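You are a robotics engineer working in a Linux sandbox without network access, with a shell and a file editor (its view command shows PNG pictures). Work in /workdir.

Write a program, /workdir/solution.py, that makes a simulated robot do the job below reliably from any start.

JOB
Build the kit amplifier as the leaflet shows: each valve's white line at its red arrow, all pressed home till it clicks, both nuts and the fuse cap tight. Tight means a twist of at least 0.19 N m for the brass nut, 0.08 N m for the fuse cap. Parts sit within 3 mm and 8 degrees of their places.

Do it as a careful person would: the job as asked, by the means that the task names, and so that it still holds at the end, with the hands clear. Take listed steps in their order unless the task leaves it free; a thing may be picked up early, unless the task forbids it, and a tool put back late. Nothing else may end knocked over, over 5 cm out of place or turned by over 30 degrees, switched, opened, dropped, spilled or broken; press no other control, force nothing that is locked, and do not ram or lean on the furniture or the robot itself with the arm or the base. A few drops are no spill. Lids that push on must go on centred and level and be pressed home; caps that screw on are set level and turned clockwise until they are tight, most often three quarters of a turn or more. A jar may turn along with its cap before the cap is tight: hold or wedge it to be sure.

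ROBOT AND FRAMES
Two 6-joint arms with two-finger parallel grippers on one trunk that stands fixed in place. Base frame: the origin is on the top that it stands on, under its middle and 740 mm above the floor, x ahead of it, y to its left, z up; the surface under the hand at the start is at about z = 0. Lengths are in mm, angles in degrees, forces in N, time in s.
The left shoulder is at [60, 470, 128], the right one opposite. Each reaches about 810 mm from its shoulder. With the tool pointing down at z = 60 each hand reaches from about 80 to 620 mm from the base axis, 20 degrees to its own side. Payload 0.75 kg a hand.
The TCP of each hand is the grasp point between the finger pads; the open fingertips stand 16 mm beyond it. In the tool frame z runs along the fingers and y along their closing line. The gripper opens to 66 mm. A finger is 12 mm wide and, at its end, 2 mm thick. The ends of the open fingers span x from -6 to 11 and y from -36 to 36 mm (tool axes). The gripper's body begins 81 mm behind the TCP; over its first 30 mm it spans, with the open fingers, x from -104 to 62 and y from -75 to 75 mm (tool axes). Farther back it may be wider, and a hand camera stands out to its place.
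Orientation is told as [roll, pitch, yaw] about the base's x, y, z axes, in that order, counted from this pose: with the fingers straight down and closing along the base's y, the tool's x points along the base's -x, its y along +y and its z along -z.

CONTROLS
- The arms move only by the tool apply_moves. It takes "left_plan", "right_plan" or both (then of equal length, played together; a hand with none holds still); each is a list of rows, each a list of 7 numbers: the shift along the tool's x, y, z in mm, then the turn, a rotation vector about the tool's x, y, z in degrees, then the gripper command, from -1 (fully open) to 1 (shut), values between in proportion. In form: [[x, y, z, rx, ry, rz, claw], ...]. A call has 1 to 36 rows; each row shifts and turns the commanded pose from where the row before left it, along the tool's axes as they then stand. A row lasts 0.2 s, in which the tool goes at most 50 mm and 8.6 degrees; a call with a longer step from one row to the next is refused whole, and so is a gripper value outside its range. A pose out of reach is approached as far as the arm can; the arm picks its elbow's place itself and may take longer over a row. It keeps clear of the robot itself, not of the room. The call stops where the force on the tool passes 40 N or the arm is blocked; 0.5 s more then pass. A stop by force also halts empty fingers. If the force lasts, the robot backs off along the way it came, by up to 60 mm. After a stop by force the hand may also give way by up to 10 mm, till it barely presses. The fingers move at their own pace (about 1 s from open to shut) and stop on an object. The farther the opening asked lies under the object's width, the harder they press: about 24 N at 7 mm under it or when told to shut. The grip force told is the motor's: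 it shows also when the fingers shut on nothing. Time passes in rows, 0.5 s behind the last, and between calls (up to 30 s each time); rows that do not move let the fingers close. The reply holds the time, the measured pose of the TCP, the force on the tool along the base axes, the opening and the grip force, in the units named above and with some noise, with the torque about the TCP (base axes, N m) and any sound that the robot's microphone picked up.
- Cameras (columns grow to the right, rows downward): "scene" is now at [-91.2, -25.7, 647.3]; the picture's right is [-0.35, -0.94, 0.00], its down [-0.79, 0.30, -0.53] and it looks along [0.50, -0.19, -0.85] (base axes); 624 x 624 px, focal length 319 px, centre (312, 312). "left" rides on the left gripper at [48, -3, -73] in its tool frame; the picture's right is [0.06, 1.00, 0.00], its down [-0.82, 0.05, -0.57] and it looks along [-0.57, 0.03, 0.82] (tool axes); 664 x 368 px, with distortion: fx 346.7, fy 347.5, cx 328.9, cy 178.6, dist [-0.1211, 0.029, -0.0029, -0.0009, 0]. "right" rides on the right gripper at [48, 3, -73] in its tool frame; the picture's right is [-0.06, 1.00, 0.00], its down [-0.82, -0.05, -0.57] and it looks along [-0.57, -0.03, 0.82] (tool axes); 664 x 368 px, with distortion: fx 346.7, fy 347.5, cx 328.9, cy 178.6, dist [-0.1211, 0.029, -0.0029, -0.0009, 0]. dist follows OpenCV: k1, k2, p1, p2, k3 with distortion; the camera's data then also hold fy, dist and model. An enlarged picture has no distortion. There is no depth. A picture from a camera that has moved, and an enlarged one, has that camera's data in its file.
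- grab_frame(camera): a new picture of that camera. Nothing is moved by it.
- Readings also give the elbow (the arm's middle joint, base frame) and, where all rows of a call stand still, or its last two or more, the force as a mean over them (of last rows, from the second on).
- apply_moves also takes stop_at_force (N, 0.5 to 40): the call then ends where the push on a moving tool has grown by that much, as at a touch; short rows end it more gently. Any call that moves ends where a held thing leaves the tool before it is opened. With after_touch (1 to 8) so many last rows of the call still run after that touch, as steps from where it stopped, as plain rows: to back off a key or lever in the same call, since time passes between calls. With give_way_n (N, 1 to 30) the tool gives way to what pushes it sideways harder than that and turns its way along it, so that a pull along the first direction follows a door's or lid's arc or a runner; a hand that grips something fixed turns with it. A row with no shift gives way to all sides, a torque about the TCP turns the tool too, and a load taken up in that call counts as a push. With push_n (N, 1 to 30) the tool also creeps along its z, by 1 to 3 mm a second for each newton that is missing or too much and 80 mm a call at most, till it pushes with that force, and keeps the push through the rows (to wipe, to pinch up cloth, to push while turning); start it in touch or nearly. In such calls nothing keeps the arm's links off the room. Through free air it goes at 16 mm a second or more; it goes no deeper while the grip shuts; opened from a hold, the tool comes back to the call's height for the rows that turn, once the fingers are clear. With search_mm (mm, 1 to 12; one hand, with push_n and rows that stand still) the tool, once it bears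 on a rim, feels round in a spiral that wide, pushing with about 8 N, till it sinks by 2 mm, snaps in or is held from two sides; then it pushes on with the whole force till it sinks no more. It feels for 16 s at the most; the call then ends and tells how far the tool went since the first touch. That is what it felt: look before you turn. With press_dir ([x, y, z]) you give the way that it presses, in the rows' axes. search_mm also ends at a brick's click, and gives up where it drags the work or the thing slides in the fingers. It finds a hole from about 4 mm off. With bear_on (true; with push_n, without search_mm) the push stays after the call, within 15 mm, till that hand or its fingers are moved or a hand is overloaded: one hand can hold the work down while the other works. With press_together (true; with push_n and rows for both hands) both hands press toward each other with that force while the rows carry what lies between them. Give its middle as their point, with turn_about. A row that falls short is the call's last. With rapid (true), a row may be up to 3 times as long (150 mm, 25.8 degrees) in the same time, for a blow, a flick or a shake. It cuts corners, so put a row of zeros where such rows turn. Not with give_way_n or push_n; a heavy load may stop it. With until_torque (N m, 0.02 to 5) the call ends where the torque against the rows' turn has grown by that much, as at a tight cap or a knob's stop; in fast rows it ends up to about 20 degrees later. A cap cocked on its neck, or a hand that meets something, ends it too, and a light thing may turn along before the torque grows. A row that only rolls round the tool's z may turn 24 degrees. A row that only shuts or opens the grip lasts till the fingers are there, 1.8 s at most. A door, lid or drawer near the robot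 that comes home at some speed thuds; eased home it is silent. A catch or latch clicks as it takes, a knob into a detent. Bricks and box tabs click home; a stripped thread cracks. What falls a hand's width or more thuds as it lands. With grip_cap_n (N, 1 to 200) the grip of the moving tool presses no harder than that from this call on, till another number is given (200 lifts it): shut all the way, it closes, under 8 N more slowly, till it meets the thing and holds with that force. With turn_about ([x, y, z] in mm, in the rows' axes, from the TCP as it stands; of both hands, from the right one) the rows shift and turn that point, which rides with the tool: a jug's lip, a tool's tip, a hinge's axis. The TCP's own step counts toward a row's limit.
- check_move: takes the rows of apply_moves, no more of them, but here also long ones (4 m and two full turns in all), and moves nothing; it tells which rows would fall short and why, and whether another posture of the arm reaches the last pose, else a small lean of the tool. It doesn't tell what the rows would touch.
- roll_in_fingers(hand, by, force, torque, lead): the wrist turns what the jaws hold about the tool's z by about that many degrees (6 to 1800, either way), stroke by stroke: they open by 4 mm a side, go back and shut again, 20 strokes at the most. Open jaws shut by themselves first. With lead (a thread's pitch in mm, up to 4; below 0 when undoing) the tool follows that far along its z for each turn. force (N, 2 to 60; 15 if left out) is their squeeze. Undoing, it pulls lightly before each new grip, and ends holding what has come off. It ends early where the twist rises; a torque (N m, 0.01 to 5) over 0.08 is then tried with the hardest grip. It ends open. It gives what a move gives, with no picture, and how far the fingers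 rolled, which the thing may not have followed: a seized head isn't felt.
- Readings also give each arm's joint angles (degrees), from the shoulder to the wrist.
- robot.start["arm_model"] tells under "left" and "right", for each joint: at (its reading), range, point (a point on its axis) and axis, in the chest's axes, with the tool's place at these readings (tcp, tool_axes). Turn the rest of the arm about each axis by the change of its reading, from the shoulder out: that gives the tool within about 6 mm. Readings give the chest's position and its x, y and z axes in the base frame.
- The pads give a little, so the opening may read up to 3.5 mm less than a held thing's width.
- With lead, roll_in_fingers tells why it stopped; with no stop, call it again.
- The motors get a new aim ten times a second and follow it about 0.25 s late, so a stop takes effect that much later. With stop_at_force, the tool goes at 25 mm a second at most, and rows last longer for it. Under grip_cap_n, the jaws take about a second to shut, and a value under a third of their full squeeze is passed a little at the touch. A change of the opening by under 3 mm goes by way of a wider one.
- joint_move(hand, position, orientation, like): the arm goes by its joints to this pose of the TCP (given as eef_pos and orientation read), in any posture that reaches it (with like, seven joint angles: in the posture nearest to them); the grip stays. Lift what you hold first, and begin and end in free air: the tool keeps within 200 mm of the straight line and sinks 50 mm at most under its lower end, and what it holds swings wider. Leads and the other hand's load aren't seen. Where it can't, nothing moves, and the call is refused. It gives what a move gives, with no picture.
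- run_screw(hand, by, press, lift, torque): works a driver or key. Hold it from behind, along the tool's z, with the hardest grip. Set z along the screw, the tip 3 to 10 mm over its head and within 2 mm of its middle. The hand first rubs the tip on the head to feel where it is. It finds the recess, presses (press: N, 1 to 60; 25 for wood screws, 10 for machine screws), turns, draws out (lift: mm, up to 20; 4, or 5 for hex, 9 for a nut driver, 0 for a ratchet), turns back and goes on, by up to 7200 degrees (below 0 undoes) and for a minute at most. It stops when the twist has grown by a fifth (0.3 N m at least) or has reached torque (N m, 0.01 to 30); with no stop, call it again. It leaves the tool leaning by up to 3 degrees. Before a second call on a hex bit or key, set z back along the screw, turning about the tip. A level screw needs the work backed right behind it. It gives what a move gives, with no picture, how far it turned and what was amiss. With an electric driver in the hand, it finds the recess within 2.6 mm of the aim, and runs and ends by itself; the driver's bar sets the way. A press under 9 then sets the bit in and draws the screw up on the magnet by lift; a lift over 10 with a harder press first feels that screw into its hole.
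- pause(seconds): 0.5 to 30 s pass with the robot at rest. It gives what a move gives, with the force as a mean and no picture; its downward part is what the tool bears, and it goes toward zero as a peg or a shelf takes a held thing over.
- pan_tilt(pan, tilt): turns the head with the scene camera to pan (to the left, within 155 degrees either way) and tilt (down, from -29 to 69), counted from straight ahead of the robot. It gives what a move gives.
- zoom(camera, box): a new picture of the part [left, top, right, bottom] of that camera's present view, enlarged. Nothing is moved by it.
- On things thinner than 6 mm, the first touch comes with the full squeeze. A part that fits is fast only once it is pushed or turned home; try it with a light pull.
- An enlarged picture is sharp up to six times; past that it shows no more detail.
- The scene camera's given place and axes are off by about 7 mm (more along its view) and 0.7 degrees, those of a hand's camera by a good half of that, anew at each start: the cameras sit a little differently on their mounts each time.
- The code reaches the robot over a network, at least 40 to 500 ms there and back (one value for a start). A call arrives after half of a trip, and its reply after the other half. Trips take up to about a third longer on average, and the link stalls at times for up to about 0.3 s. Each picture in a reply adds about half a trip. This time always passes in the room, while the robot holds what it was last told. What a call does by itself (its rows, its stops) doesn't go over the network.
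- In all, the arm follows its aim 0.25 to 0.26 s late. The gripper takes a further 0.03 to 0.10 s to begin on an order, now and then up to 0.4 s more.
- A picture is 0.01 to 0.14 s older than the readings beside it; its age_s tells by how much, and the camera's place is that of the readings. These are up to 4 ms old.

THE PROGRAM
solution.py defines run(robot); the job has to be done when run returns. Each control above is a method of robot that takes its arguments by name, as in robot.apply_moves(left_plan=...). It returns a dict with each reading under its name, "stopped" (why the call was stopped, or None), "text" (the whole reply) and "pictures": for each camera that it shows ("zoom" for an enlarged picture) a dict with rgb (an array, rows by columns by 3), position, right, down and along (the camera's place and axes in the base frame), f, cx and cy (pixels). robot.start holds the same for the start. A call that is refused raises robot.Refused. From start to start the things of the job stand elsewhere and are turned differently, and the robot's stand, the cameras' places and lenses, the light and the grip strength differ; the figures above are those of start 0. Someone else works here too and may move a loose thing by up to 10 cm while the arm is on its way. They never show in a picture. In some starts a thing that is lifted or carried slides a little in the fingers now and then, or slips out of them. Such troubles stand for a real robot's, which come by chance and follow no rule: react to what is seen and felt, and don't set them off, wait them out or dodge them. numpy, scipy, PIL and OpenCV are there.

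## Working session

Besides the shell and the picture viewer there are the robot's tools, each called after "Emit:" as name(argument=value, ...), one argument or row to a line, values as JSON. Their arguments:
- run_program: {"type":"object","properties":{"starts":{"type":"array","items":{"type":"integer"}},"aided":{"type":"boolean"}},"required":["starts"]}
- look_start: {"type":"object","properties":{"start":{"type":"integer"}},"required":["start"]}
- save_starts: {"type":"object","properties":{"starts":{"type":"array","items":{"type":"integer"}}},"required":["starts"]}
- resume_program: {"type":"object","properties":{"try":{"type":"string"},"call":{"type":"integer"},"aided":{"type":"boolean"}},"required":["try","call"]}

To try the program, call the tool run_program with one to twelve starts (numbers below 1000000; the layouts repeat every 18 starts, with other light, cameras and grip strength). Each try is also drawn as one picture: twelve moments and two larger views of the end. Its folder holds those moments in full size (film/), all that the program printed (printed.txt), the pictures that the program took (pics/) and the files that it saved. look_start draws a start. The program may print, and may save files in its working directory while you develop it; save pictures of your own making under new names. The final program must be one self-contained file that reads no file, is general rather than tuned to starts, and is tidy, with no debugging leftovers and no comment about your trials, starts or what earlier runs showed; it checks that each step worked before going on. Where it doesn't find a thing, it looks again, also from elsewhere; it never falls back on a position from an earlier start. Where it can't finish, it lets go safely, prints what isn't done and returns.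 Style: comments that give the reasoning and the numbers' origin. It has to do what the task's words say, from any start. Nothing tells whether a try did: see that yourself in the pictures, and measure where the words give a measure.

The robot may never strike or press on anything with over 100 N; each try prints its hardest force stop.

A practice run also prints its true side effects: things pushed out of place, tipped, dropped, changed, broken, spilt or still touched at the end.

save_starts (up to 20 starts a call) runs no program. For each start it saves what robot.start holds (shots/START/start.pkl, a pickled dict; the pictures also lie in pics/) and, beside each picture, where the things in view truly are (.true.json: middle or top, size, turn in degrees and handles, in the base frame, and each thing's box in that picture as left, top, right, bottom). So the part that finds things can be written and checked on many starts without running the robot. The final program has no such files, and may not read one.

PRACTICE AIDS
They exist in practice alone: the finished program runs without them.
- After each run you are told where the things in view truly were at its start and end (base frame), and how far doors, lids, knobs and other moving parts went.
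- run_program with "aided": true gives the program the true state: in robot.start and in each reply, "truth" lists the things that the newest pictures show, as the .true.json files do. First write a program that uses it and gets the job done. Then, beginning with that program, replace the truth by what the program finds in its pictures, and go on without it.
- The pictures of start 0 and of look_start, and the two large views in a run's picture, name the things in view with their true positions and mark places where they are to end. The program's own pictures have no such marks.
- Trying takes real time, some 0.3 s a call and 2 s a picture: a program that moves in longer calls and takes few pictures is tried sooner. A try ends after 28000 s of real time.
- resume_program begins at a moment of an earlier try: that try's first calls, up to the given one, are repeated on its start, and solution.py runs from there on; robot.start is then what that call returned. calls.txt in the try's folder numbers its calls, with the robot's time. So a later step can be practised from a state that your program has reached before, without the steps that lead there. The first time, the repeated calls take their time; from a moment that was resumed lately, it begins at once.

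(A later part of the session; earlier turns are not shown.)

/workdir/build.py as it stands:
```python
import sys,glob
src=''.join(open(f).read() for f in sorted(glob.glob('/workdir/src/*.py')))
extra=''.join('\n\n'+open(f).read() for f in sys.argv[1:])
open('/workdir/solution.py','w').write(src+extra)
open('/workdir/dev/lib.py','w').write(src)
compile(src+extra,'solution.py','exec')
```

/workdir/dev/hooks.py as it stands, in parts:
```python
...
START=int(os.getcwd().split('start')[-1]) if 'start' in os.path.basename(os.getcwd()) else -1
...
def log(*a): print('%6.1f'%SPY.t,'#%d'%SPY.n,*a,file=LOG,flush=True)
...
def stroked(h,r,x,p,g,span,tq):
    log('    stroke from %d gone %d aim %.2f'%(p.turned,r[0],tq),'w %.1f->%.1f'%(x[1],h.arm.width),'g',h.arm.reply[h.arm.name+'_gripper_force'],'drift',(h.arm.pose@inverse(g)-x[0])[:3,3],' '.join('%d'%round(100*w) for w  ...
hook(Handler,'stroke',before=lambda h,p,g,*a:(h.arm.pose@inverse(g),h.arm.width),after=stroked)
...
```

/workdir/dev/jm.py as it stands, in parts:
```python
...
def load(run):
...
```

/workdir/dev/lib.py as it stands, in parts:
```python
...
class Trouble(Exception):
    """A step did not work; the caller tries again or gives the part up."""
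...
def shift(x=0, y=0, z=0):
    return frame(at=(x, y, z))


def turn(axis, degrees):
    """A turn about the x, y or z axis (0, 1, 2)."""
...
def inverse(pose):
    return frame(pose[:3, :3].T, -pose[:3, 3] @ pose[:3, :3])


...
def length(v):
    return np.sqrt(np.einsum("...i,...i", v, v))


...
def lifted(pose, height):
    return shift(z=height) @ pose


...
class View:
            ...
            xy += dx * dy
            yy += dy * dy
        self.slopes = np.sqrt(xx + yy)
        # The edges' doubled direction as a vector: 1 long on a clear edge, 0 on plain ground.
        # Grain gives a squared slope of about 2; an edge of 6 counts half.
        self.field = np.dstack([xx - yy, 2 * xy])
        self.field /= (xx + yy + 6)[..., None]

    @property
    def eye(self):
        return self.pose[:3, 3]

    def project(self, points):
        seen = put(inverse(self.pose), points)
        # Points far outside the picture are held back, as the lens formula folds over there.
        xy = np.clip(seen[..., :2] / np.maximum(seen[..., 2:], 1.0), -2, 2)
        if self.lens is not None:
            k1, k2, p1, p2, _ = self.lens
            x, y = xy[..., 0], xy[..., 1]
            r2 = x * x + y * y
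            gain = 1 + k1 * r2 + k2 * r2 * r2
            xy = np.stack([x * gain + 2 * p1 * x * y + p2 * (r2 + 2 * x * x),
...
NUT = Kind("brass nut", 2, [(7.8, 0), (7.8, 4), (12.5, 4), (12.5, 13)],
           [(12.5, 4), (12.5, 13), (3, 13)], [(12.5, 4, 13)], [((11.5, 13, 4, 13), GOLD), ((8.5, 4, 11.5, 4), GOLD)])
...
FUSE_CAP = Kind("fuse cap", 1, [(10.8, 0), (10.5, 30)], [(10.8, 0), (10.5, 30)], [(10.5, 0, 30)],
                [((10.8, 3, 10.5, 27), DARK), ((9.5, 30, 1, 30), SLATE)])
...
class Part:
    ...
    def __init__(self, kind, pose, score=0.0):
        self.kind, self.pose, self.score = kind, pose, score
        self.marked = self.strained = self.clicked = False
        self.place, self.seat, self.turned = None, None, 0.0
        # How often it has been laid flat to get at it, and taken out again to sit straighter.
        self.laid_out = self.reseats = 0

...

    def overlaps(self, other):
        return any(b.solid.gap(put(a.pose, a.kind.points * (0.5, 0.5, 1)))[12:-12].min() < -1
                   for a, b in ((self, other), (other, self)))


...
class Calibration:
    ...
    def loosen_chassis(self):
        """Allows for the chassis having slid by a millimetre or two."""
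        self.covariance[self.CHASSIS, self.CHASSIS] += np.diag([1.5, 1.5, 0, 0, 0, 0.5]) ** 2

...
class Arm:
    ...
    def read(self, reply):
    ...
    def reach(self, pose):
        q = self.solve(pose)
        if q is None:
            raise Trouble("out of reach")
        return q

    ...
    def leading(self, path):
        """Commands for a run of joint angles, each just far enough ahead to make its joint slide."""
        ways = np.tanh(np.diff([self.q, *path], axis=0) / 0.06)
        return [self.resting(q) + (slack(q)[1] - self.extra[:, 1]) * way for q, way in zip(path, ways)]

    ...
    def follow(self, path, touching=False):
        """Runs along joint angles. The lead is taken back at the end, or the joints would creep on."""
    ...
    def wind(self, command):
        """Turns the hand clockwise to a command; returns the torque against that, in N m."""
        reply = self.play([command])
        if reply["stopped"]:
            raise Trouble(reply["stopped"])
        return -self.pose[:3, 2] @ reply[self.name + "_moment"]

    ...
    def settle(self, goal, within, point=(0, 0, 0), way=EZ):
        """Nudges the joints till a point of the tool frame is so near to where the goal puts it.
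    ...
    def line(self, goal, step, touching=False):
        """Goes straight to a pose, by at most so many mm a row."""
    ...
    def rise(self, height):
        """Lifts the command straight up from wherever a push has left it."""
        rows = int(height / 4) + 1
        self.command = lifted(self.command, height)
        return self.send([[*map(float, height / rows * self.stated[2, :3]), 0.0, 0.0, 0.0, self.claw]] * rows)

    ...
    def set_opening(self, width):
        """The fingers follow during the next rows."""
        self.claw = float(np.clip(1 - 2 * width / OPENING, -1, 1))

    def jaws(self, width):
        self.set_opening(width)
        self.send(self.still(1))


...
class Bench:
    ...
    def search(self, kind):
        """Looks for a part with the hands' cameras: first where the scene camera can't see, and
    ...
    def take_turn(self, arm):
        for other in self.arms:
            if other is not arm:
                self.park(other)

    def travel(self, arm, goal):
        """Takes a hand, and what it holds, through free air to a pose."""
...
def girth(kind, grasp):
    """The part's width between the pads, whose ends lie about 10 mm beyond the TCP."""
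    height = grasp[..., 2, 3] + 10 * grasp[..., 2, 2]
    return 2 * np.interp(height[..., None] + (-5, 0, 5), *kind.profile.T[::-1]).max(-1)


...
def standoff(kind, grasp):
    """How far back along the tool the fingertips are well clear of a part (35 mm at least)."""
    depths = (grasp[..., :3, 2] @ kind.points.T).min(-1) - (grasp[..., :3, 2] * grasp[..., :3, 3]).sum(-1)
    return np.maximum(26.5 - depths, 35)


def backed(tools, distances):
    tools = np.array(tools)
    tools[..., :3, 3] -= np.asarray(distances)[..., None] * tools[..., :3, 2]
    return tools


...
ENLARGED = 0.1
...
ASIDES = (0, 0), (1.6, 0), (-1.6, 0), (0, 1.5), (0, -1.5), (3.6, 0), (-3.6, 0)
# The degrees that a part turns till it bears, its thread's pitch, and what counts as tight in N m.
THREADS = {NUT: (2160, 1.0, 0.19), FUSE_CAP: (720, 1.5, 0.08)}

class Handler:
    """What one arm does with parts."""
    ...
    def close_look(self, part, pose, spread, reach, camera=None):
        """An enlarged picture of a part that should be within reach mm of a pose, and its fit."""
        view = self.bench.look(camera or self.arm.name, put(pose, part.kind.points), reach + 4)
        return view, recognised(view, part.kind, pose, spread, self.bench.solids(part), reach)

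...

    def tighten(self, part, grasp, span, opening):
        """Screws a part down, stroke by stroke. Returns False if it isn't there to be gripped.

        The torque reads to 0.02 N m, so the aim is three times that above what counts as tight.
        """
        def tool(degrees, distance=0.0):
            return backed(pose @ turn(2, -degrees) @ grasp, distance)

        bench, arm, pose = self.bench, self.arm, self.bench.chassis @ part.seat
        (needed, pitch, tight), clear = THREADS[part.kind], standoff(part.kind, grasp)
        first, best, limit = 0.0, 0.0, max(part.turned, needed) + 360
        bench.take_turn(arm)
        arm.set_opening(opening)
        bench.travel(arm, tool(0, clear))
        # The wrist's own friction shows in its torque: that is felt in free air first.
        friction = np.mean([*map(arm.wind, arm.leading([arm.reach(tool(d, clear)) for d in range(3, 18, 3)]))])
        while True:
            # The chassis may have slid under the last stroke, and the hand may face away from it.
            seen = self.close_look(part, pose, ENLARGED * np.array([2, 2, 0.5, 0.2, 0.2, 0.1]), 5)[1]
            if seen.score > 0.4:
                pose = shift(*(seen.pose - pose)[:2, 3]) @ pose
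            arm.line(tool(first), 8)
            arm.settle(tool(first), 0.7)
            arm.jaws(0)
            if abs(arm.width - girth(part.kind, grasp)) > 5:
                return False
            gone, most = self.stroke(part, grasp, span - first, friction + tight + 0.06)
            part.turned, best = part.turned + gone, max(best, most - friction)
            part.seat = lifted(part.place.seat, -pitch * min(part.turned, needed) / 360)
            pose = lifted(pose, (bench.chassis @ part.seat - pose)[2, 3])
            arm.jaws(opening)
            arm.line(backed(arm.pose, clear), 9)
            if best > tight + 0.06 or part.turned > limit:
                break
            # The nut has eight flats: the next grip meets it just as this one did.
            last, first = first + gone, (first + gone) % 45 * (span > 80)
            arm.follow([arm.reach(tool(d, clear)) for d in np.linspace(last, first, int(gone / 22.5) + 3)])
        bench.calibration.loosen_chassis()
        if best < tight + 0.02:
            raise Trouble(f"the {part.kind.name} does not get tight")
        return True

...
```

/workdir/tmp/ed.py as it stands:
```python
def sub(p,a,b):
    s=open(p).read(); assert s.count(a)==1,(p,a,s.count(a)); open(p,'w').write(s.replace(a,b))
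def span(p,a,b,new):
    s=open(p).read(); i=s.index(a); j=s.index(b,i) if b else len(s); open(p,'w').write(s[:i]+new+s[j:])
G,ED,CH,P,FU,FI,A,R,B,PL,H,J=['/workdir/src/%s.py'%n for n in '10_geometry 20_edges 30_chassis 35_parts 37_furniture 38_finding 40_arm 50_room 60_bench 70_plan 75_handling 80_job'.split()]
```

```bash
cd /workdir; cat > tmp/s4.py <<'E'
import sys,glob,re,numpy as np
for f in sorted(glob.glob('/workdir/runs/%s_*/log.txt'%sys.argv[1])):
    L=open(f).read().split('\n'); out=[]
    for l in L:
        m=re.search(r'END (.*) true-mine \[(.*?)\] yaw (\S+) tilt (\S+)',l)
        if m:
            d=np.array(m[2].split(),float); off=np.hypot(*d[:2])
            if off>30: continue
            keyed='valve' in m[1] and 'shield' not in m[1] or 'knob' in m[1]
            if off>1.5 or float(m[4])>2 or keyed and abs(float(m[3]))>2: out.append('%s off %.1f tilt %s%s'%(m[1],off,m[4],' yaw '+m[3] if keyed else ''))
    print(f.split('/')[-2],out)
    for i,l in enumerate(L):
        if 'stroke from' in l and not any('stroke from' in x for x in L[i+1:i+3]): print('     ',re.sub(' +',' ',l)[:170])
E
python3 tmp/s4.py 033; grep -h -B9 "stands askew" runs/033*/log.txt | grep -v chassis | sed -E 's/ +/ /g' | cut -c1-150
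```

```text
033_start1008 []
       429.3 #284 stroke from 2167 gone 15 aim 0.34 w 23.1->23.1 g 24.2 drift [ 0.1 -0.1 -0.1] 26 36
       690.1 #470 stroke from 2167 gone 30 aim 0.32 w 23.1->23.4 g 23.6 drift [ 0.2 -0.3 -0.1] 16 15 24 38
      1511.0 #976 stroke from 570 gone 157 aim 0.22 w 20.7->21.3 g 24.1 drift [ 0.2 0.6 -0.7] 15 9 8 12 16 12 15 8 11 3 -5 5 7 9 -1 4 6 8 16 19 28
033_start1009 []
       456.7 #264 stroke from 2122 gone 75 aim 0.34 w 23.2->23.2 g 32.7 drift [-0.7 -0.7 -0.2] 13 11 13 12 14 11 16 27 24 41
       712.5 #427 stroke from 2032 gone 142 aim 0.33 w 23.1->23.1 g 32.8 drift [-1.3 0.1 -0.4] 9 8 9 11 15 12 17 15 13 9 11 14 16 10 13 15 19 29 33
      1565.7 #907 stroke from 630 gone 105 aim 0.22 w 20.9->20.5 g 33.0 drift [ 0.9 0.4 -0.5] 6 4 1 5 9 7 1 0 6 2 13 10 17 22
033_start1012 []
       421.2 #264 stroke from 1897 gone 262 aim 0.32 w 23.0->23.0 g 26.1 drift [-0.8 -0.5 -0.6] 5 11 10 6 12 10 10 8 11 9 14 11 9 8 8 9 12 14 11 12 10 13 14 11 12 20 24 33
       645.4 #417 stroke from 1897 gone 270 aim 0.33 w 22.9->23.0 g 26.2 drift [-0.3 0.8 -0.7] 13 14 13 10 13 9 15 13 13 5 10 15 10 6 11 14 6 10 9 13 9 10 14 14 13 9 17 26 35
      1431.0 #899 stroke from 577 gone 135 aim 0.22 w 20.5->20.7 g 26.1 drift [-0.9 0.9 -1.8] 9 4 9 6 8 7 5 7 8 8 6 9 9 14 15 14 17 22
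033_start1014 []
       400.9 #269 stroke from 2077 gone 90 aim 0.32 w 23.0->23.1 g 33.3 drift [-0.2 0.4 -0.1] 14 15 6 12 11 10 13 9 15 25 31 35
       655.1 #446 stroke from 2167 gone 7 aim 0.31 w 23.2->23.0 g 33.1 drift [ 0.1 -0. -0.1] 40
      1321.8 #906 stroke from 577 gone 142 aim 0.19 w 20.4->20.4 g 33.2 drift [ 0.2 -0.7 -1.1] 3 3 5 1 1 2 5 5 5 9 8 6 6 10 9 12 11 18 20
033_start1015 []
       414.1 #288 stroke from 2077 gone 112 aim 0.34 w 22.9->23.3 g 32.4 drift [-0.4 2.5 -0.3] 13 12 14 8 12 13 14 15 11 11 15 16 24 31 39
       659.6 #467 stroke from 2032 gone 172 aim 0.31 w 23.1->22.9 g 33.7 drift [-1.4 0.3 -0.5] 2 6 13 13 11 6 9 10 13 10 9 13 13 11 10 11 9 9 13 13 21 28 41
      1714.8 #1127 stroke from 675 gone 52 aim 0.18 w 20.4->20.5 g 33.2 drift [-0.6 0.5 -0.1] 6 3 12 5 18 15 24
033_start1017 []
       555.1 #291 stroke from 2107 gone 75 aim 0.33 w 23.0->23.1 g 29.1 drift [-0.5 -0. -0.1] 10 4 8 5 12 11 12 18 30 38
       806.6 #443 stroke from 1897 gone 270 aim 0.35 w 23.2->23.2 g 28.9 drift [-0.3 0.6 -0.9] 11 15 13 12 12 12 13 10 14 14 12 13 13 13 8 9 16 7 8 9 9 10 10 9 12 15 17 27 39
      1612.9 #891 stroke from 577 gone 150 aim 0.22 w 20.5->20.3 g 29.2 drift [ 0.1 -0.8 -0.8] 6 9 4 8 4 9 4 9 6 6 5 8 5 12 6 11 9 15 22 28
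033_start1018 ['transformer off 1.6 tilt 0']
       613.0 #298 stroke from 2017 gone 165 aim 0.31 w 22.8->23.4 g 32.6 drift [-1.4 -0.2 -1. ] 4 6 7 6 11 1 4 7 9 5 5 8 2 2 5 -1 7 10 15 25 29 35
       942.0 #487 stroke from 2167 gone 15 aim 0.31 w 23.1->23.0 g 33.1 drift [ 0.2 -0.1 -0.1] 27 40
      1816.3 #1022 stroke from 577 gone 135 aim 0.20 w 20.6->20.7 g 33.5 drift [-0.3 0.3 -0.9] 6 5 7 1 5 6 5 5 10 0 8 11 -1 10 10 11 17 23
033_start1019 ['small valve off 0.7 tilt 0 yaw -3']
       401.4 #262 stroke from 2122 gone 67 aim 0.33 w 23.2->22.9 g 32.9 drift [-0.1 -0. -0.1] 6 14 12 12 13 13 23 23 35
       668.0 #448 stroke from 2167 gone 7 aim 0.33 w 22.9->22.9 g 33.0 drift [ 0.1 0. -0.1] 36
      1699.7 #1100 stroke from 697 gone 22 aim 0.19 w 20.8->20.8 g 32.6 drift [ 0.3 -0.6 0.1] 6 13 20
 774.3 #517 hold [ 0. -0.2 -0.1 -0.1 0.2 -0. ] true-mine [-1. -0.5 -1.2] yaw -5 tilt 0 z [66.0, 125.0]
 783.5 #524 dip(6) -0.6 miss [0.4 0.1] [-0.1 -0.1 7.6 0.1 0.6 -0.1] F [0.2, -2.3, 0.8] [0.09, 0.1, 0.0] w 26.4 
 786.1 #525 wring [ 4.7 -2.8 2. -0.8 -2. -0. ] F [-1.9, 3.7, 7.1] [-0.1, 0.03, -0.07] w 26.4 
 788.8 #526 [apply_moves] heard: snap
 788.8 #526 wring [ 3.9 -2.6 1.5 -1.2 -2.6 -0.1] F [0.3, -2.2, 10.1] [0.11, 0.02, -0.04] w 26.4 
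 788.8 #526 inserted True ['snap'] tool lean 28
 792.5 #530 look confirm 0.64 moved(tool) [-2.8 0.1 1.6] turn 0.5 w 45.7 true-mine [-0.1 1.1 1.6] yaw -65 tilt 5 z [50.0, 112.0]
 792.5 #530 TROUBLE the capacitor stands askew ['confirm', 'mount', 'deliver', 'advance', 'noisy']
--
 678.5 #458 look check_hold 0.68 moved(tool) [ 1.2 -0.2 -0.6] turn 0.8 w 26.4 true-mine [ 0.5 -2. -2.1] yaw -31 tilt 1 z [66.0, 125.0]
 678.5 #458 hold [-0.2 0.1 3.2 0.5 0.8 -0. ] true-mine [ 0.2 -0. 1.3] yaw -31 tilt 1 z [66.0, 125.0]
 686.8 #465 dip(6) -1.6 miss [0.7 0.2] [-0. -0.2 6.6 0.2 0.2 0. ] F [-0.5, -1.0, -0.5] [0.05, -0.03, 0.04] w 26.4 
 689.4 #466 [apply_moves] heard: snap
 689.4 #466 wring [ 1.7 -5.1 0.4 -1.1 -1.2 -0.3] F [-1.5, 2.8, 4.7] [-0.06, 0.04, 0.03] w 26.4 
 689.4 #466 inserted True ['snap'] tool lean 14
 692.5 #470 look confirm 0.62 moved(tool) [-2.5 -0.2 0.8] turn 1.6 w 46.6 true-mine [-0. 0.5 1.7] yaw 29 tilt 5 z [50.0, 112.0]
 692.5 #470 TROUBLE the capacitor stands askew ['confirm', 'mount', 'deliver', 'advance', 'noisy']
--
 880.9 #481 look check_hold 0.72 moved(tool) [-0.3 0. 0.1] turn 0.2 w 26.4 true-mine [-0.3 -0.5 -0.2] yaw -106 tilt 1 z [67.0, 126.0]
 880.9 #481 hold [-0.2 0. 0.1 -0. -0.2 0. ] true-mine [-0.3 -0.5 -0.2] yaw -106 tilt 1 z [67.0, 126.0]
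 896.3 #491 dip(9) -1.4 miss [-1.6 -0.8] [ 0.9 -0.7 6.8 -0.1 -0.3 0. ] F [2.4, -2.2, 0.4] [0.04, -0.09, -0.05] w 26.5 
 899.1 #492 [apply_moves] heard: snap
 899.1 #492 wring [ 3.1 -1.9 0.8 -0.7 -1.6 -0.4] F [-5.3, 8.3, 2.1] [-0.14, -0.18, -0.04] w 26.5 
 899.1 #492 inserted True ['snap'] tool lean 14
 902.6 #496 look confirm 0.63 moved(tool) [-4.1 -0.1 0.9] turn 0.5 w 46.4 true-mine [-1. 1.7 1.4] yaw -47 tilt 5 z [51.0, 112.0]
 902.6 #496 TROUBLE the capacitor stands askew ['confirm', 'mount', 'deliver', 'advance', 'noisy']
--
 694.8 #461 hold [ 0.1 0.1 0. 0.3 -0.1 -0. ] true-mine [ 0.7 0.5 -0.8] yaw 42 tilt 0 z [65.0, 123.0]
 706.9 #470 dip(8) -0.4 miss [-0.3 -0.2] [-0.4 0.4 7.8 0.7 0.1 0.1] F [-0.2, 3.2, -2.1] [-0.19, -0.09, 0.04] w 26.6 
 709.5 #471 wring [ 2.8 -2.2 0.8 -0.9 -0.8 -0.2] F [-0.1, 0.8, 3.5] [-0.07, -0.06, -0.1] w 26.6 
 712.1 #472 [apply_moves] heard: snap
 712.1 #472 wring [ 2.2 -2.2 0.2 -1.2 -1.4 -0.8] F [-0.6, 2.7, 9.3] [-0.07, -0.26, -0.12] w 26.6 
 712.1 #472 inserted True ['snap'] tool lean 14
 715.2 #476 look confirm 0.67 moved(tool) [-3.3 -0.3 0.7] turn 0.6 w 46.4 true-mine [-0.5 1.7 1.4] yaw -69 tilt 4 z [51.0, 111.0]
 715.2 #476 TROUBLE the capacitor stands askew ['confirm', 'mount', 'deliver', 'advance', 'noisy']
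```

```bash
cd /workdir; cat > tmp/k3.py <<'E'
import pickle,glob,numpy as np
P=pickle.load(open('/workdir/runs/033_start1019/pics.pkl','rb'))
for t in P[-1]['truth']:
    if t['name'] in('brass nut','fuse cap','amplifier chassis'): print(t)
# torque vs wrist lag
C=pickle.load(open('/workdir/runs/033_start1019/calls.pkl','rb'))
for c in C:
    if 250<=c['n']<=264 or 1080<=c['n']<=1101:
        r=c['r']; 
        if c['name']!='apply_moves': continue
        s=[k for k in c['kw'] if k.endswith('plan')][0][:-5]
        print(c['n'],c['by'][2:5],np.round(np.sum(c['kw'][s+'_plan'],0)[5],1),r[s+'_joint angles'][6],r[s+'_moment'],r[s+'_wrist_force'],[k for k in r if 'mean' in k])
E
python3 tmp/k3.py
```

```text
{'name': 'amplifier chassis', 'centre': [211.0, -126.0, 54.0], 'size': [324.0, 194.0, 108.0], 'yaw': 86.0, 'tilt': 0, 'foot_top_z': [0.0, 108.0]}
{'name': 'brass nut', 'centre': [145.0, -234.0, 100.0], 'size': [24.0, 24.0, 13.0], 'yaw': 129.0, 'tilt': 0, 'foot_top_z': [94.0, 107.0]}
{'name': 'brass nut', 'centre': [162.0, -9.0, 100.0], 'size': [24.0, 24.0, 13.0], 'yaw': 102.0, 'tilt': 0, 'foot_top_z': [94.0, 107.0]}
{'name': 'fuse cap', 'centre': [287.0, -16.0, 75.0], 'size': [22.0, 22.0, 30.0], 'yaw': -151.0, 'tilt': 0, 'foot_top_z': [60.0, 90.0]}
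251 ['follow', '_', 'line'] 0.0 158.2 [-0.1, 0.07, 0.06] [-1.1, 4.5, -3.3] []
252 ['follow', '_', 'settle'] 0.4 158.0 [0.03, 0.01, -0.04] [-0.6, -0.2, 0.2] []
253 ['tighten', '_', 'make_fast'] 0.0 158.0 [-0.09, 0.02, 0.01] [-0.7, 3.9, 0.5] ['left_mean force', 'right_mean force']
254 ['wind', '_', 'stroke'] 8.1 150.5 [0.03, 0.04, 0.06] [-0.3, 3.8, 5.8] []
255 ['wind', '_', 'stroke'] 7.5 143.3 [0.01, 0.15, 0.14] [-0.9, 3.6, -0.5] []
256 ['wind', '_', 'stroke'] 7.5 135.6 [0.1, 0.15, 0.12] [-0.6, 2.2, -0.3] []
257 ['wind', '_', 'stroke'] 7.5 128.0 [-0.13, 0.11, 0.12] [-0.8, 4.5, -0.2] []
258 ['wind', '_', 'stroke'] 7.5 120.4 [0.01, 0.14, 0.13] [-1.3, -0.5, 1.1] []
259 ['wind', '_', 'stroke'] 7.5 113.1 [0.08, 0.07, 0.13] [0.6, -1.5, 2.1] []
260 ['wind', '_', 'stroke'] 7.5 105.6 [0.06, 0.17, 0.23] [-0.6, -1.4, 1.0] []
261 ['wind', '_', 'stroke'] 7.5 98.2 [0.02, -0.02, 0.23] [-1.0, -0.9, 2.0] []
262 ['wind', '_', 'stroke'] 7.5 91.1 [0.17, 0.13, 0.35] [-0.3, -2.7, 3.1] []
263 ['tighten', '_', 'make_fast'] 0.0 90.1 [0.11, -0.01, 0.07] [-0.8, -0.5, -0.6] ['left_mean force', 'right_mean force']
264 ['follow', '_', 'line'] 0.1 90.1 [0.07, 0.04, 0.01] [1.0, -2.4, -0.7] []
1080 ['wind', '_', 'stroke'] 7.3 114.3 [-0.06, 0.18, 0.08] [4.6, 4.5, -0.2] []
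1081 ['wind', '_', 'stroke'] 7.3 122.4 [-0.2, 0.18, 0.08] [3.6, 5.4, 0.9] []
1082 ['wind', '_', 'stroke'] 7.3 130.4 [-0.13, 0.16, 0.1] [3.8, 6.5, -0.9] []
1083 ['wind', '_', 'stroke'] 7.3 139.0 [-0.17, 0.13, 0.1] [3.8, 5.2, 0.2] []
1084 ['wind', '_', 'stroke'] 7.3 147.6 [-0.12, 0.11, 0.1] [4.5, 6.2, -0.6] []
1085 ['wind', '_', 'stroke'] 7.3 156.8 [-0.04, 0.15, 0.03] [3.1, 3.8, -0.1] []
1086 ['tighten', '_', 'make_fast'] 0.0 156.8 [0.06, 0.01, 0.0] [3.9, 7.1, -1.1] ['left_mean force', 'right_mean force']
1087 ['follow', '_', 'line'] 0.4 156.8 [0.06, -0.08, -0.04] [-2.7, -5.0, -2.1] []
1088 ['follow', '_', 'tighten'] -130.4 23.6 [-0.07, -0.02, -0.01] [3.6, 7.2, 0.5] []
1090 ['follow', '_', 'line'] -0.7 22.9 [0.03, -0.13, -0.01] [-0.8, -1.5, -0.5] []
1091 ['follow', '_', 'settle'] -0.0 22.9 [-0.02, 0.04, -0.02] [2.9, 6.6, 1.3] []
1092 ['follow', '_', 'settle'] 0.1 22.9 [0.01, -0.11, -0.05] [-1.9, -4.6, -3.2] []
1093 ['follow', '_', 'settle'] 0.1 22.9 [-0.05, -0.06, -0.02] [0.0, -1.1, -1.7] []
1094 ['follow', '_', 'settle'] -0.1 22.9 [0.04, 0.05, 0.04] [2.4, 3.6, -0.8] []
1095 ['follow', '_', 'settle'] -0.1 22.9 [0.07, -0.07, -0.01] [-4.5, -9.1, -2.1] []
1096 ['follow', '_', 'settle'] 0.1 23.0 [0.06, 0.02, 0.02] [0.6, 0.8, -0.6] []
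1097 ['tighten', '_', 'make_fast'] 0.0 23.0 [-0.1, 0.11, -0.03] [5.9, 9.4, 2.2] ['left_mean force', 'right_mean force']
1098 ['wind', '_', 'stroke'] 8.0 29.4 [-0.24, 0.0, 0.11] [5.8, 12.2, 1.4] []
1099 ['wind', '_', 'stroke'] 7.3 36.4 [-0.19, 0.01, 0.17] [5.6, 11.7, 1.8] []
1100 ['wind', '_', 'stroke'] 7.3 42.9 [-0.05, -0.04, 0.22] [5.6, 11.0, 1.0] []
1101 ['tighten', '_', 'make_fast'] 0.0 43.3 [-0.02, 0.0, 0.11] [5.0, 10.2, -0.3] ['left_mean force', 'right_mean force']
```

```bash
cd /workdir; cat > tmp/k4.py <<'E'
import glob,re,numpy as np
np.set_printoptions(precision=1,suppress=True,linewidth=200)
R={'brass nut':[],'fuse cap':[]}
for f in sorted(glob.glob('/workdir/runs/02[5-9]_*/log.txt')+glob.glob('/workdir/runs/03*/log.txt')):
    L=open(f).read().split('\n'); cur=None
    def flush():
        if cur and cur[2]: R[cur[0]].append((f.split('/')[-2],*cur[1:]))
    for l in L:
        m=re.search(r'TIGHTEN (brass nut|fuse cap)',l)
        if m: flush(); cur=[m[1],0,[]]
        m=re.search(r'stroke from (\d+) gone (\d+) aim (\S+) .*\] (.*)$',l)
        if m: cur[1]=float(m[3])*100; cur[2].append((int(m[1]),int(m[2]),[int(x) for x in m[4].split()]))
    flush()
for k,rs in R.items():
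    tight=19 if 'nut' in k else 8; rows=[]
    for name,aim,st in rs:
        seq=sum([s[2] for s in st],[]); fr=aim-tight-6
        rows.append([st[-1][0]+st[-1][1],fr,np.mean(seq[-16:-7]),*(np.array(seq[-6:])-fr)])
    rows=np.array(rows); print(k,len(rows)); print(' mean',rows.mean(0)); print(' sd',rows.std(0)); print(' min',rows.min(0)); print(' max',rows.max(0))
    o=np.argsort(rows[:,-3:].sum(1)); 
    for i in o[:6]: print('   ',rs[i][0],rows[i])
    print(np.sort(rows[:,0]))
E
python3 tmp/k4.py
```

```text
brass nut 68
 mean [2184.3    7.9    9.8    3.2    4.     5.6   11.8   19.1   29.4]
 sd [13.5  1.3  1.9  3.3  4.8  4.5  4.2  4.3  3.1]
 min [2159.     5.     4.9   -4.    -2.    -7.     3.     2.    25. ]
 max [2219.   10.   13.   14.   23.   25.   24.   24.   37.]
    026_start149 [2189.     9.    12.2    2.     1.     5.     9.     4.    25. ]
    031_start174 [2204.     9.     5.6   14.    23.    18.     7.     2.    32. ]
    032_start184 [2174.     7.     8.9    2.     3.     5.     6.    12.    26. ]
    025_start140 [2167.     6.     7.8    2.     3.     4.     8.    12.    26. ]
    031_start182 [2197.    10.    12.3    3.    -1.     6.     6.    15.    27. ]
    032_start184 [2174.    10.    10.6   -1.     0.     3.     7.    16.    25. ]
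[2159. 2160. 2167. 2167. 2167. 2167. 2167. 2167. 2167. 2167. 2174. 2174. 2174. 2174. 2174. 2174. 2174. 2174. 2174. 2174. 2174. 2174. 2174. 2174. 2174. 2174. 2174. 2175. 2182. 2182. 2182. 2182. 2182.
 2182. 2182. 2182. 2189. 2189. 2189. 2189. 2189. 2189. 2189. 2189. 2189. 2189. 2189. 2189. 2189. 2189. 2197. 2197. 2197. 2197. 2197. 2197. 2197. 2197. 2197. 2204. 2204. 2204. 2204. 2204. 2204. 2212.
 2212. 2219.]
fuse cap 37
 mean [717.8   7.1   7.2   0.4   2.2   3.9   6.7   9.3  19.4]
 sd [77.6  1.8  2.7  3.7  4.1  4.1  4.6  4.3  5.9]
 min [352.    3.    1.9  -7.   -6.   -5.   -3.   -4.   14. ]
 max [1004.   10.   14.    9.   10.   12.   14.   14.   35.]
    025_start140 [697.    7.    4.7  -3.   -5.   -5.   -3.   -4.   16. ]
    025_start135 [352.    4.    3.5  -3.    3.    6.   -3.   -2.   16. ]
    026_start156 [712.   8.  10.  -2.   0.  -1.   1.   2.  17.]
    026_start147 [697.    5.    4.2   0.   -5.    1.    1.    8.   14. ]
    031_start188 [704.    5.    4.9   4.    5.    2.    5.    5.   14. ]
    033_start1019 [719.    5.    6.2   2.    3.   -5.    1.    8.   15. ]
[ 352.  697.  697.  697.  697.  704.  712.  712.  712.  712.  712.  712.  712.  712.  712.  712.  719.  719.  719.  719.  719.  720.  720.  727.  727.  727.  727.  727.  727.  734.  734.  735.  742.
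  749.  749.  750. 1004.]
```

```bash
cd /workdir; grep -l crack runs/*/log.txt runs/*/printed.txt 2>/dev/null | head; cat >> tmp/k4.py <<'E'
for k,rs in R.items():
    tight=19 if 'nut' in k else 8; early=[]
    for name,aim,st in rs:
        fr=aim-tight-6
        for s in st[:-1]:
            if s[0]+s[1]<(2100 if 'nut' in k else 660): early+=[x-fr for x in s[2]]
    early=np.array(early); print(k,len(early),early.mean(),early.std(),np.sort(early)[-12:])
E
python3 tmp/k4.py | tail -2; grep -A6 "TIGHTEN fuse cap" runs/025_start135/log.txt runs/025_start140/log.txt -h | grep -E "stroke|TIGHTEN" | sed -E 's/ +/ /g' | cut -c1-170; grep -h "END fuse cap" runs/025_start135/log.txt; for f in runs/01[89]_*/log.txt runs/02[01]*/log.txt; do grep -A14 "TIGHTEN fuse cap" $f | grep -E "stroke|TIGHTEN" | sed -E 's/ +/ /g' | cut -c1-200; done | head -50
```

```text
brass nut 3484 1.4107347876004592 2.9259537053420286 [ 9.  9.  9.  9.  9. 10. 10. 10. 10. 10. 10. 11.]
fuse cap 785 0.6127388535031847 3.552745885467601 [ 9.  9.  9. 10. 10. 10. 10. 11. 11. 12. 12. 13.]
1662.2 #997 TIGHTEN fuse cap right span 220 open 28.0 tilt 12
1687.0 #1013 stroke from 0 gone 217 aim 0.18 w 20.4->20.4 g 33.0 drift [-0.4 0.6 -1.1] 4 5 4 4 4 0 6 1 7 10
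1709.8 #1026 stroke from 217 gone 135 aim 0.18 w 20.6->20.6 g 33.1 drift [ 0.2 0.2 -0.5] 1 2 20
1521.9 #962 TIGHTEN fuse cap right span 220 open 28.0 tilt 12
1547.6 #978 stroke from 0 gone 217 aim 0.21 w 20.8->20.6 g 21.7 drift [-0.8 2. -0.7] 6 6 6 10 5 2 8 4 11 12
1568.3 #989 stroke from 217 gone 180 aim 0.21 w 21.0->20.6 g 21.6 drift [ 0.3 1.4 -0.9] 7 5 11 6
1595.4 #1007 stroke from 397 gone 180 aim 0.21 w 20.5->20.5 g 21.6 drift [ 0. 3.3 -0.5] 1 4 13 11 11 12 13 6 9 12
1888.8 #1128 END fuse cap true-mine [ 0.   0.  -0.5] yaw -133 tilt 0 z [61.0, 91.0]
 168.5 #85 TIGHTEN fuse cap right span 270 open 40.0 tilt 0
 183.0 #92 stroke 31 q7 -112 -> -108 M [-0.08, 0.06, -0.14] F [0.0, 0.8, 2.2] w 20.9 off [-0.6 0.3 0.9]
 183.0 #93 stroke gone 3 total 3 q7 -107.9 M 0.14 w 20.9 g 28.2 off [-0.3 -0.7 -0.1] (-150.0, [63.0, 93.0], 0)
 155.1 #79 TIGHTEN fuse cap right span 270 open 40.0 tilt 0
 164.3 #84 stroke 31 q7 -104 -> -92 M [0.1, -0.19, -0.1] F [-0.7, -0.2, -0.8] w 20.4 off [-0.3 0.2 1.4]
 164.3 #85 stroke gone 12 total 12 q7 -91.7 M 0.10 w 20.4 g 30.2 off [-0.3 0.3 0.4] (106.0, [63.0, 93.0], 0)
```

```bash
cd /workdir/tmp; cat > e163.py <<'E'
from ed import *
sub(H,'''# The degrees that a part turns till it bears, its thread's pitch, and what counts as tight in N m.
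THREADS = {NUT: (2160, 1.0, 0.19), FUSE_CAP: (720, 1.5, 0.08)}''',
'''# The degrees that a part turns till it bears, its thread's pitch, and the twist to aim for in N m.
# Tight means 0.19 and 0.08, but the reading scatters by 0.03, and up to 0.15 on a part still loose.
THREADS = {NUT: (2160, 1.0, 0.25), FUSE_CAP: (720, 1.5, 0.17)}''')
span(H,'    def tighten(',None,'''    def tighten(self, part, grasp, span, opening):
        """Screws a part down, stroke by stroke. Returns False if it isn't there to be gripped."""
        def tool(degrees, distance=0.0):
            return backed(pose @ turn(2, -degrees) @ grasp, distance)

        bench, arm, pose = self.bench, self.arm, self.bench.chassis @ part.seat
        (needed, pitch, aim), clear = THREADS[part.kind], standoff(part.kind, grasp)
        first, limit = 0.0, max(part.turned, needed) + 360
        bench.take_turn(arm)
        arm.set_opening(opening)
        bench.travel(arm, tool(0, clear))
        # The wrist's own friction shows in its torque: that is felt in free air first.
        friction = np.mean([*map(arm.wind, arm.leading([arm.reach(tool(d, clear)) for d in range(3, 18, 3)]))])
        while True:
            # The chassis may have slid under the last stroke, and the hand may face away from it.
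            seen = self.close_look(part, pose, ENLARGED * np.array([2, 2, 0.5, 0.2, 0.2, 0.1]), 5)[1]
            if seen.score > 0.4:
                pose = shift(*(seen.pose - pose)[:2, 3]) @ pose
            arm.line(tool(first), 8)
            arm.settle(tool(first), 0.7)
            arm.jaws(0)
            if abs(arm.width - girth(part.kind, grasp)) > 5:
                return False
            gone = self.stroke(part, grasp, span - first, friction)
            part.turned += gone
            part.seat = lifted(part.place.seat, -pitch * min(part.turned, needed) / 360)
            pose = lifted(pose, (bench.chassis @ part.seat - pose)[2, 3])
            arm.jaws(opening)
            arm.line(backed(arm.pose, clear), 9)
            if part.tightness > aim or part.turned > limit:
                break
            # The nut has eight flats: the next grip meets it just as this one did.
            last, first = first + gone, (first + gone) % 45 * (span > 80)
            arm.follow([arm.reach(tool(d, clear)) for d in np.linspace(last, first, int(gone / 22.5) + 3)])
        bench.calibration.loosen_chassis()
        # Weak fingers slip just short of the aim, which is still tight.
        if part.tightness < aim - 0.04:
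            raise Trouble(f"the {part.kind.name} does not get tight")
        return True

    def stroke(self, part, grasp, span, friction):
        """Turns a gripped part clockwise, pressing lightly, till it is tight; returns the degrees gone.

        On a part that is tight the pads slip and roll off it, dragging the chassis along. So the
        torque is read after each step, and the steps are short where it may be about to rise.
        """
        arm, (needed, _, aim) = self.arm, THREADS[part.kind]
        about, near = lifted(arm.pose @ inverse(grasp), -1.5), needed - 200 - part.turned
        degrees = [d for d in np.arange(7.5, span + 1, 7.5) if d % 45 == 0 or d > min(near, span - 7.5)]
        for gone, command in zip(degrees, arm.leading([arm.reach(about @ turn(2, -d) @ grasp) for d in degrees])):
            part.twists.append(arm.wind(command) - friction)
            if part.tightness > aim or length((arm.pose @ inverse(grasp) - about)[:2, 3]) > 3.5:
                break
        return gone
''')
sub(FI,'''        self.place, self.seat, self.turned = None, None, 0.0
''','''        self.place = self.seat = None
        # The degrees by which it has been screwed down, and the twists felt on the way.
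        self.turned, self.twists = 0.0, [0.0, 0.0]
''')
sub(FI,'''    def overlaps(self, other):''','''    @property
    def tightness(self):
        """The twist that was felt twice: a single reading may be far off."""
        return sorted(self.twists)[-2]

    def overlaps(self, other):''')
sub('/workdir/dev/hooks.py',"%(p.turned,r[0],tq)","%(p.turned,r,tq+THREADS[p.kind][2])")
E
python3 e163.py; cd ..; cat > dev/only.py <<'E'
ONLY={1020:[7,8],1021:[7,8],1022:[7,8],1023:[7,8],140:[7,8],1024:[7,8]}
if START in(1020,1021,140): THREADS[FUSE_CAP]=(720-270,1.5,0.9)
_t=Handler.tighten
def t2(h,*a):
    try: return _t(h,*a)
    except Trouble: return True
Handler.tighten=t2
E
python3 build.py dev/hooks.py dev/only.py
```

```text
(no output)
```

Emit:
run_program(
  starts=[1020,1021,140,1022,1023],
  aided=true,
)

```text
start 1020: the program ran to its end; ended at 713 s after 396 calls; force stops 0; side effects: none; picture: runs/034_start1020/film.png
truly, at the start (base frame, mm): amplifier chassis middle [219.0, -170.0, 54.0], turned -178.0 degrees; output transformer middle [406.0, 74.0, 22.0], turned -143.0 degrees; output transformer middle [332.0, 302.0, 22.0], turned -27.0 degrees; brass nut middle [193.0, 79.0, 7.0], turned 59.0 degrees; brass nut middle [91.0, 201.0, 7.0], turned -21.0 degrees; plug-in capacitor middle [387.0, -31.0, 29.0], turned 77.0 degrees; plug-in capacitor middle [108.0, 252.0, 29.0], turned -77.0 degrees; rectifier valve middle [483.0, -382.0, 18.0], turned -71.0 degrees; small valve middle [416.0, -252.0, 29.0], turned -166.0 degrees; small valve middle [310.0, -405.0, 37.0], turned -60.0 degrees; valve shield middle [320.0, 9.0, 24.0], turned -107.0 degrees; valve shield middle [179.0, -354.0, 24.0], turned 52.0 degrees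; power valve middle [493.0, -330.0, 15.0], turned -92.0 degrees; power valve middle [435.0, -478.0, 48.0], turned -117.0 degrees; fuse cap middle [179.0, -445.0, 15.0], turned 178.0 degrees; pointer knob middle [399.0, 258.0, 10.0], turned -166.0 degrees
truly, at the end (base frame, mm): amplifier chassis middle [219.0, -169.0, 54.0], turned -178.0 degrees; output transformer middle [406.0, 74.0, 22.0], turned -143.0 degrees; output transformer middle [332.0, 302.0, 22.0], turned -27.0 degrees; brass nut middle [193.0, 79.0, 7.0], turned 59.0 degrees; brass nut middle [91.0, 201.0, 7.0], turned -21.0 degrees; plug-in capacitor middle [387.0, -31.0, 29.0], turned 77.0 degrees; plug-in capacitor middle [108.0, 252.0, 29.0], turned -77.0 degrees; rectifier valve middle [483.0, -382.0, 18.0], turned -71.0 degrees; small valve middle [416.0, -252.0, 29.0], turned -166.0 degrees; small valve middle [310.0, -405.0, 37.0], turned -60.0 degrees; valve shield middle [320.0, 9.0, 24.0], turned -107.0 degrees; valve shield middle [179.0, -354.0, 24.0], turned 52.0 degrees; power valve middle [493.0, -330.0, 15.0], turned -92.0 degrees; power valve middle [435.0, -478.0, 48.0], turned -117.0 degrees; fuse cap middle [101.0, -106.0, 75.0], turned 86.0 degrees; pointer knob middle [399.0, 258.0, 10.0], turned -166.0 degrees
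fuse: the fuse does not go home
fuse: no way is found to take it to its place
fuse: no way is found to take it to its place
fuse: the fingers do not hold the fuse
fuse: the fingers do not hold the fuse
real 766 cpu 61 sim 712 calls 396 began 14:51 rss 435

start 1021: the program ran to its end; ended at 322 s after 216 calls; force stops 0; side effects: none; picture: runs/034_start1021/film.png
truly, at the start (base frame, mm): amplifier chassis middle [297.0, -33.0, 54.0], turned -87.0 degrees; output transformer middle [445.0, 49.0, 22.0], turned -88.0 degrees; output transformer middle [263.0, 360.0, 22.0], turned 131.0 degrees; fuse middle [310.0, -371.0, 20.0], turned -90.0 degrees; brass nut middle [217.0, 182.0, 7.0], turned 82.0 degrees; brass nut middle [21.0, 191.0, 7.0], turned 67.0 degrees; plug-in capacitor middle [99.0, 13.0, 29.0], turned 29.0 degrees; plug-in capacitor middle [392.0, 246.0, 29.0], turned 142.0 degrees; rectifier valve middle [475.0, -280.0, 51.0], turned 38.0 degrees; small valve middle [310.0, -239.0, 37.0], turned -110.0 degrees; small valve middle [235.0, -317.0, 29.0], turned 117.0 degrees; valve shield middle [84.0, -205.0, 24.0], turned 20.0 degrees; valve shield middle [148.0, -119.0, 24.0], turned -60.0 degrees; power valve middle [457.0, -192.0, 48.0], turned -70.0 degrees; power valve middle [536.0, -384.0, 48.0], turned 126.0 degrees; fuse cap middle [256.0, -397.0, 15.0], turned -94.0 degrees
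truly, at the end (base frame, mm): amplifier chassis middle [297.0, -33.0, 54.0], turned -87.0 degrees; output transformer middle [445.0, 49.0, 22.0], turned -88.0 degrees; output transformer middle [263.0, 360.0, 22.0], turned 131.0 degrees; brass nut middle [217.0, 182.0, 7.0], turned 82.0 degrees; brass nut middle [21.0, 191.0, 7.0], turned 67.0 degrees; plug-in capacitor middle [99.0, 13.0, 29.0], turned 29.0 degrees; plug-in capacitor middle [392.0, 246.0, 29.0], turned 142.0 degrees; rectifier valve middle [475.0, -280.0, 51.0], turned 38.0 degrees; small valve middle [310.0, -239.0, 37.0], turned -110.0 degrees; small valve middle [235.0, -317.0, 29.0], turned 117.0 degrees; valve shield middle [84.0, -205.0, 24.0], turned 20.0 degrees; valve shield middle [148.0, -119.0, 24.0], turned -60.0 degrees; power valve middle [457.0, -192.0, 48.0], turned -70.0 degrees; power valve middle [536.0, -384.0, 48.0], turned 126.0 degrees; fuse cap middle [235.0, -151.0, 75.0], turned -119.0 degrees; pointer knob middle [457.0, 297.0, 10.0], turned 89.0 degrees
real 360 cpu 14 sim 321 calls 216 began 14:51 rss 306

start 140: the program ran to its end; ended at 282 s after 228 calls; force stops 0; side effects: none; picture: runs/034_start140/film.png
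truly, at the start (base frame, mm): amplifier chassis middle [310.0, -70.0, 54.0], turned -90.0 degrees; output transformer middle [123.0, -109.0, 22.0], turned 43.0 degrees; output transformer middle [414.0, 222.0, 22.0], turned -45.0 degrees; brass nut middle [109.0, -19.0, 7.0], turned 168.0 degrees; brass nut middle [186.0, 162.0, 7.0], turned -63.0 degrees; plug-in capacitor middle [120.0, 116.0, 29.0], turned -69.0 degrees; plug-in capacitor middle [92.0, 175.0, 29.0], turned -84.0 degrees; rectifier valve middle [546.0, -289.0, 51.0], turned 102.0 degrees; small valve middle [310.0, -289.0, 37.0], turned -110.0 degrees; small valve middle [310.0, -355.0, 37.0], turned -60.0 degrees; valve shield middle [230.0, -522.0, 24.0], turned -7.0 degrees; valve shield middle [168.0, -329.0, 24.0], turned -151.0 degrees; power valve middle [359.0, -272.0, 48.0], turned -117.0 degrees; power valve middle [466.0, -480.0, 48.0], turned 115.0 degrees; fuse cap middle [173.0, -413.0, 15.0], turned 48.0 degrees; pointer knob middle [212.0, 231.0, 10.0], turned -84.0 degrees
truly, at the end (base frame, mm): amplifier chassis middle [310.0, -70.0, 54.0], turned -90.0 degrees; output transformer middle [123.0, -109.0, 22.0], turned 43.0 degrees; output transformer middle [414.0, 222.0, 22.0], turned -45.0 degrees; brass nut middle [109.0, -19.0, 7.0], turned 168.0 degrees; brass nut middle [186.0, 162.0, 7.0], turned -63.0 degrees; plug-in capacitor middle [120.0, 116.0, 29.0], turned -69.0 degrees; plug-in capacitor middle [92.0, 175.0, 29.0], turned -84.0 degrees; rectifier valve middle [546.0, -289.0, 51.0], turned 102.0 degrees; small valve middle [310.0, -289.0, 37.0], turned -110.0 degrees; small valve middle [310.0, -355.0, 37.0], turned -60.0 degrees; valve shield middle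 [230.0, -522.0, 24.0], turned -7.0 degrees; valve shield middle [168.0, -329.0, 24.0], turned -151.0 degrees; power valve middle [359.0, -272.0, 48.0], turned -117.0 degrees; power valve middle [466.0, -480.0, 48.0], turned 115.0 degrees; fuse cap middle [242.0, -185.0, 75.0], turned 74.0 degrees; pointer knob middle [212.0, 231.0, 10.0], turned -84.0 degrees
real 320 cpu 14 sim 281 calls 228 began 14:51 rss 309

start 1022: the program ran to its end; ended at 246 s after 159 calls; force stops 0; side effects: none; picture: runs/034_start1022/film.png
truly, at the start (base frame, mm): amplifier chassis middle [310.0, -70.0, 54.0], turned -90.0 degrees; output transformer middle [123.0, -109.0, 22.0], turned 43.0 degrees; output transformer middle [414.0, 222.0, 22.0], turned -45.0 degrees; brass nut middle [109.0, -19.0, 7.0], turned 168.0 degrees; brass nut middle [186.0, 162.0, 7.0], turned -63.0 degrees; plug-in capacitor middle [120.0, 116.0, 29.0], turned -69.0 degrees; plug-in capacitor middle [92.0, 175.0, 29.0], turned -84.0 degrees; rectifier valve middle [546.0, -289.0, 51.0], turned 102.0 degrees; small valve middle [310.0, -289.0, 37.0], turned -110.0 degrees; small valve middle [310.0, -355.0, 37.0], turned -60.0 degrees; valve shield middle [230.0, -522.0, 24.0], turned -7.0 degrees; valve shield middle [168.0, -329.0, 24.0], turned -151.0 degrees; power valve middle [359.0, -272.0, 48.0], turned -117.0 degrees; power valve middle [466.0, -480.0, 48.0], turned 115.0 degrees; fuse cap middle [173.0, -413.0, 15.0], turned 48.0 degrees; pointer knob middle [212.0, 231.0, 10.0], turned -84.0 degrees
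truly, at the end (base frame, mm): amplifier chassis middle [310.0, -70.0, 54.0], turned -90.0 degrees; output transformer middle [123.0, -109.0, 22.0], turned 43.0 degrees; output transformer middle [414.0, 222.0, 22.0], turned -45.0 degrees; brass nut middle [109.0, -19.0, 7.0], turned 168.0 degrees; brass nut middle [186.0, 162.0, 7.0], turned -63.0 degrees; plug-in capacitor middle [120.0, 116.0, 29.0], turned -69.0 degrees; plug-in capacitor middle [92.0, 175.0, 29.0], turned -84.0 degrees; rectifier valve middle [546.0, -289.0, 51.0], turned 102.0 degrees; small valve middle [310.0, -289.0, 37.0], turned -110.0 degrees; small valve middle [310.0, -355.0, 37.0], turned -60.0 degrees; valve shield middle [230.0, -522.0, 24.0], turned -7.0 degrees; valve shield middle [168.0, -329.0, 24.0], turned -151.0 degrees; power valve middle [359.0, -272.0, 48.0], turned -117.0 degrees; power valve middle [466.0, -480.0, 48.0], turned 115.0 degrees; fuse cap middle [242.0, -185.0, 75.0], turned 89.0 degrees; pointer knob middle [212.0, 231.0, 10.0], turned -84.0 degrees
real 271 cpu 13 sim 245 calls 159 began 14:51 rss 304

start 1023: the program ran to its end; ended at 261 s after 170 calls; force stops 0; side effects: none; picture: runs/034_start1023/film.png
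truly, at the start (base frame, mm): amplifier chassis middle [320.0, -4.0, 54.0], turned -90.0 degrees; output transformer middle [136.0, 78.0, 22.0], turned 140.0 degrees; output transformer middle [426.0, 244.0, 22.0], turned 45.0 degrees; fuse middle [310.0, -371.0, 20.0], turned -90.0 degrees; brass nut middle [220.0, 204.0, 7.0], turned -95.0 degrees; brass nut middle [81.0, 251.0, 7.0], turned -87.0 degrees; plug-in capacitor middle [462.0, -69.0, 29.0], turned -168.0 degrees; plug-in capacitor middle [57.0, 304.0, 29.0], turned -31.0 degrees; rectifier valve middle [481.0, -298.0, 18.0], turned 95.0 degrees; small valve middle [164.0, -138.0, 29.0], turned 64.0 degrees; small valve middle [256.0, -378.0, 11.0], turned 102.0 degrees; valve shield middle [236.0, -414.0, 24.0], turned -140.0 degrees; valve shield middle [122.0, -209.0, 24.0], turned 18.0 degrees; power valve middle [395.0, -239.0, 53.0], turned -65.0 degrees; power valve middle [446.0, -420.0, 48.0], turned -164.0 degrees; fuse cap middle [44.0, -314.0, 15.0], turned -151.0 degrees
truly, at the end (base frame, mm): amplifier chassis middle [320.0, -4.0, 54.0], turned -90.0 degrees; output transformer middle [136.0, 78.0, 22.0], turned 140.0 degrees; output transformer middle [426.0, 244.0, 22.0], turned 45.0 degrees; brass nut middle [220.0, 204.0, 7.0], turned -95.0 degrees; brass nut middle [81.0, 251.0, 7.0], turned -87.0 degrees; plug-in capacitor middle [462.0, -69.0, 29.0], turned -168.0 degrees; plug-in capacitor middle [57.0, 304.0, 29.0], turned -31.0 degrees; rectifier valve middle [481.0, -298.0, 18.0], turned 95.0 degrees; small valve middle [164.0, -138.0, 29.0], turned 64.0 degrees; small valve middle [256.0, -378.0, 11.0], turned 102.0 degrees; valve shield middle [236.0, -414.0, 24.0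], turned -140.0 degrees; valve shield middle [122.0, -209.0, 24.0], turned 18.0 degrees; power valve middle [395.0, -239.0, 53.0], turned -65.0 degrees; power valve middle [446.0, -420.0, 48.0], turned -164.0 degrees; fuse cap middle [252.0, -119.0, 75.0], turned 159.0 degrees; pointer knob middle [161.0, 168.0, 10.0], turned -166.0 degrees
real 297 cpu 23 sim 261 calls 170 began 14:51 rss 306
```

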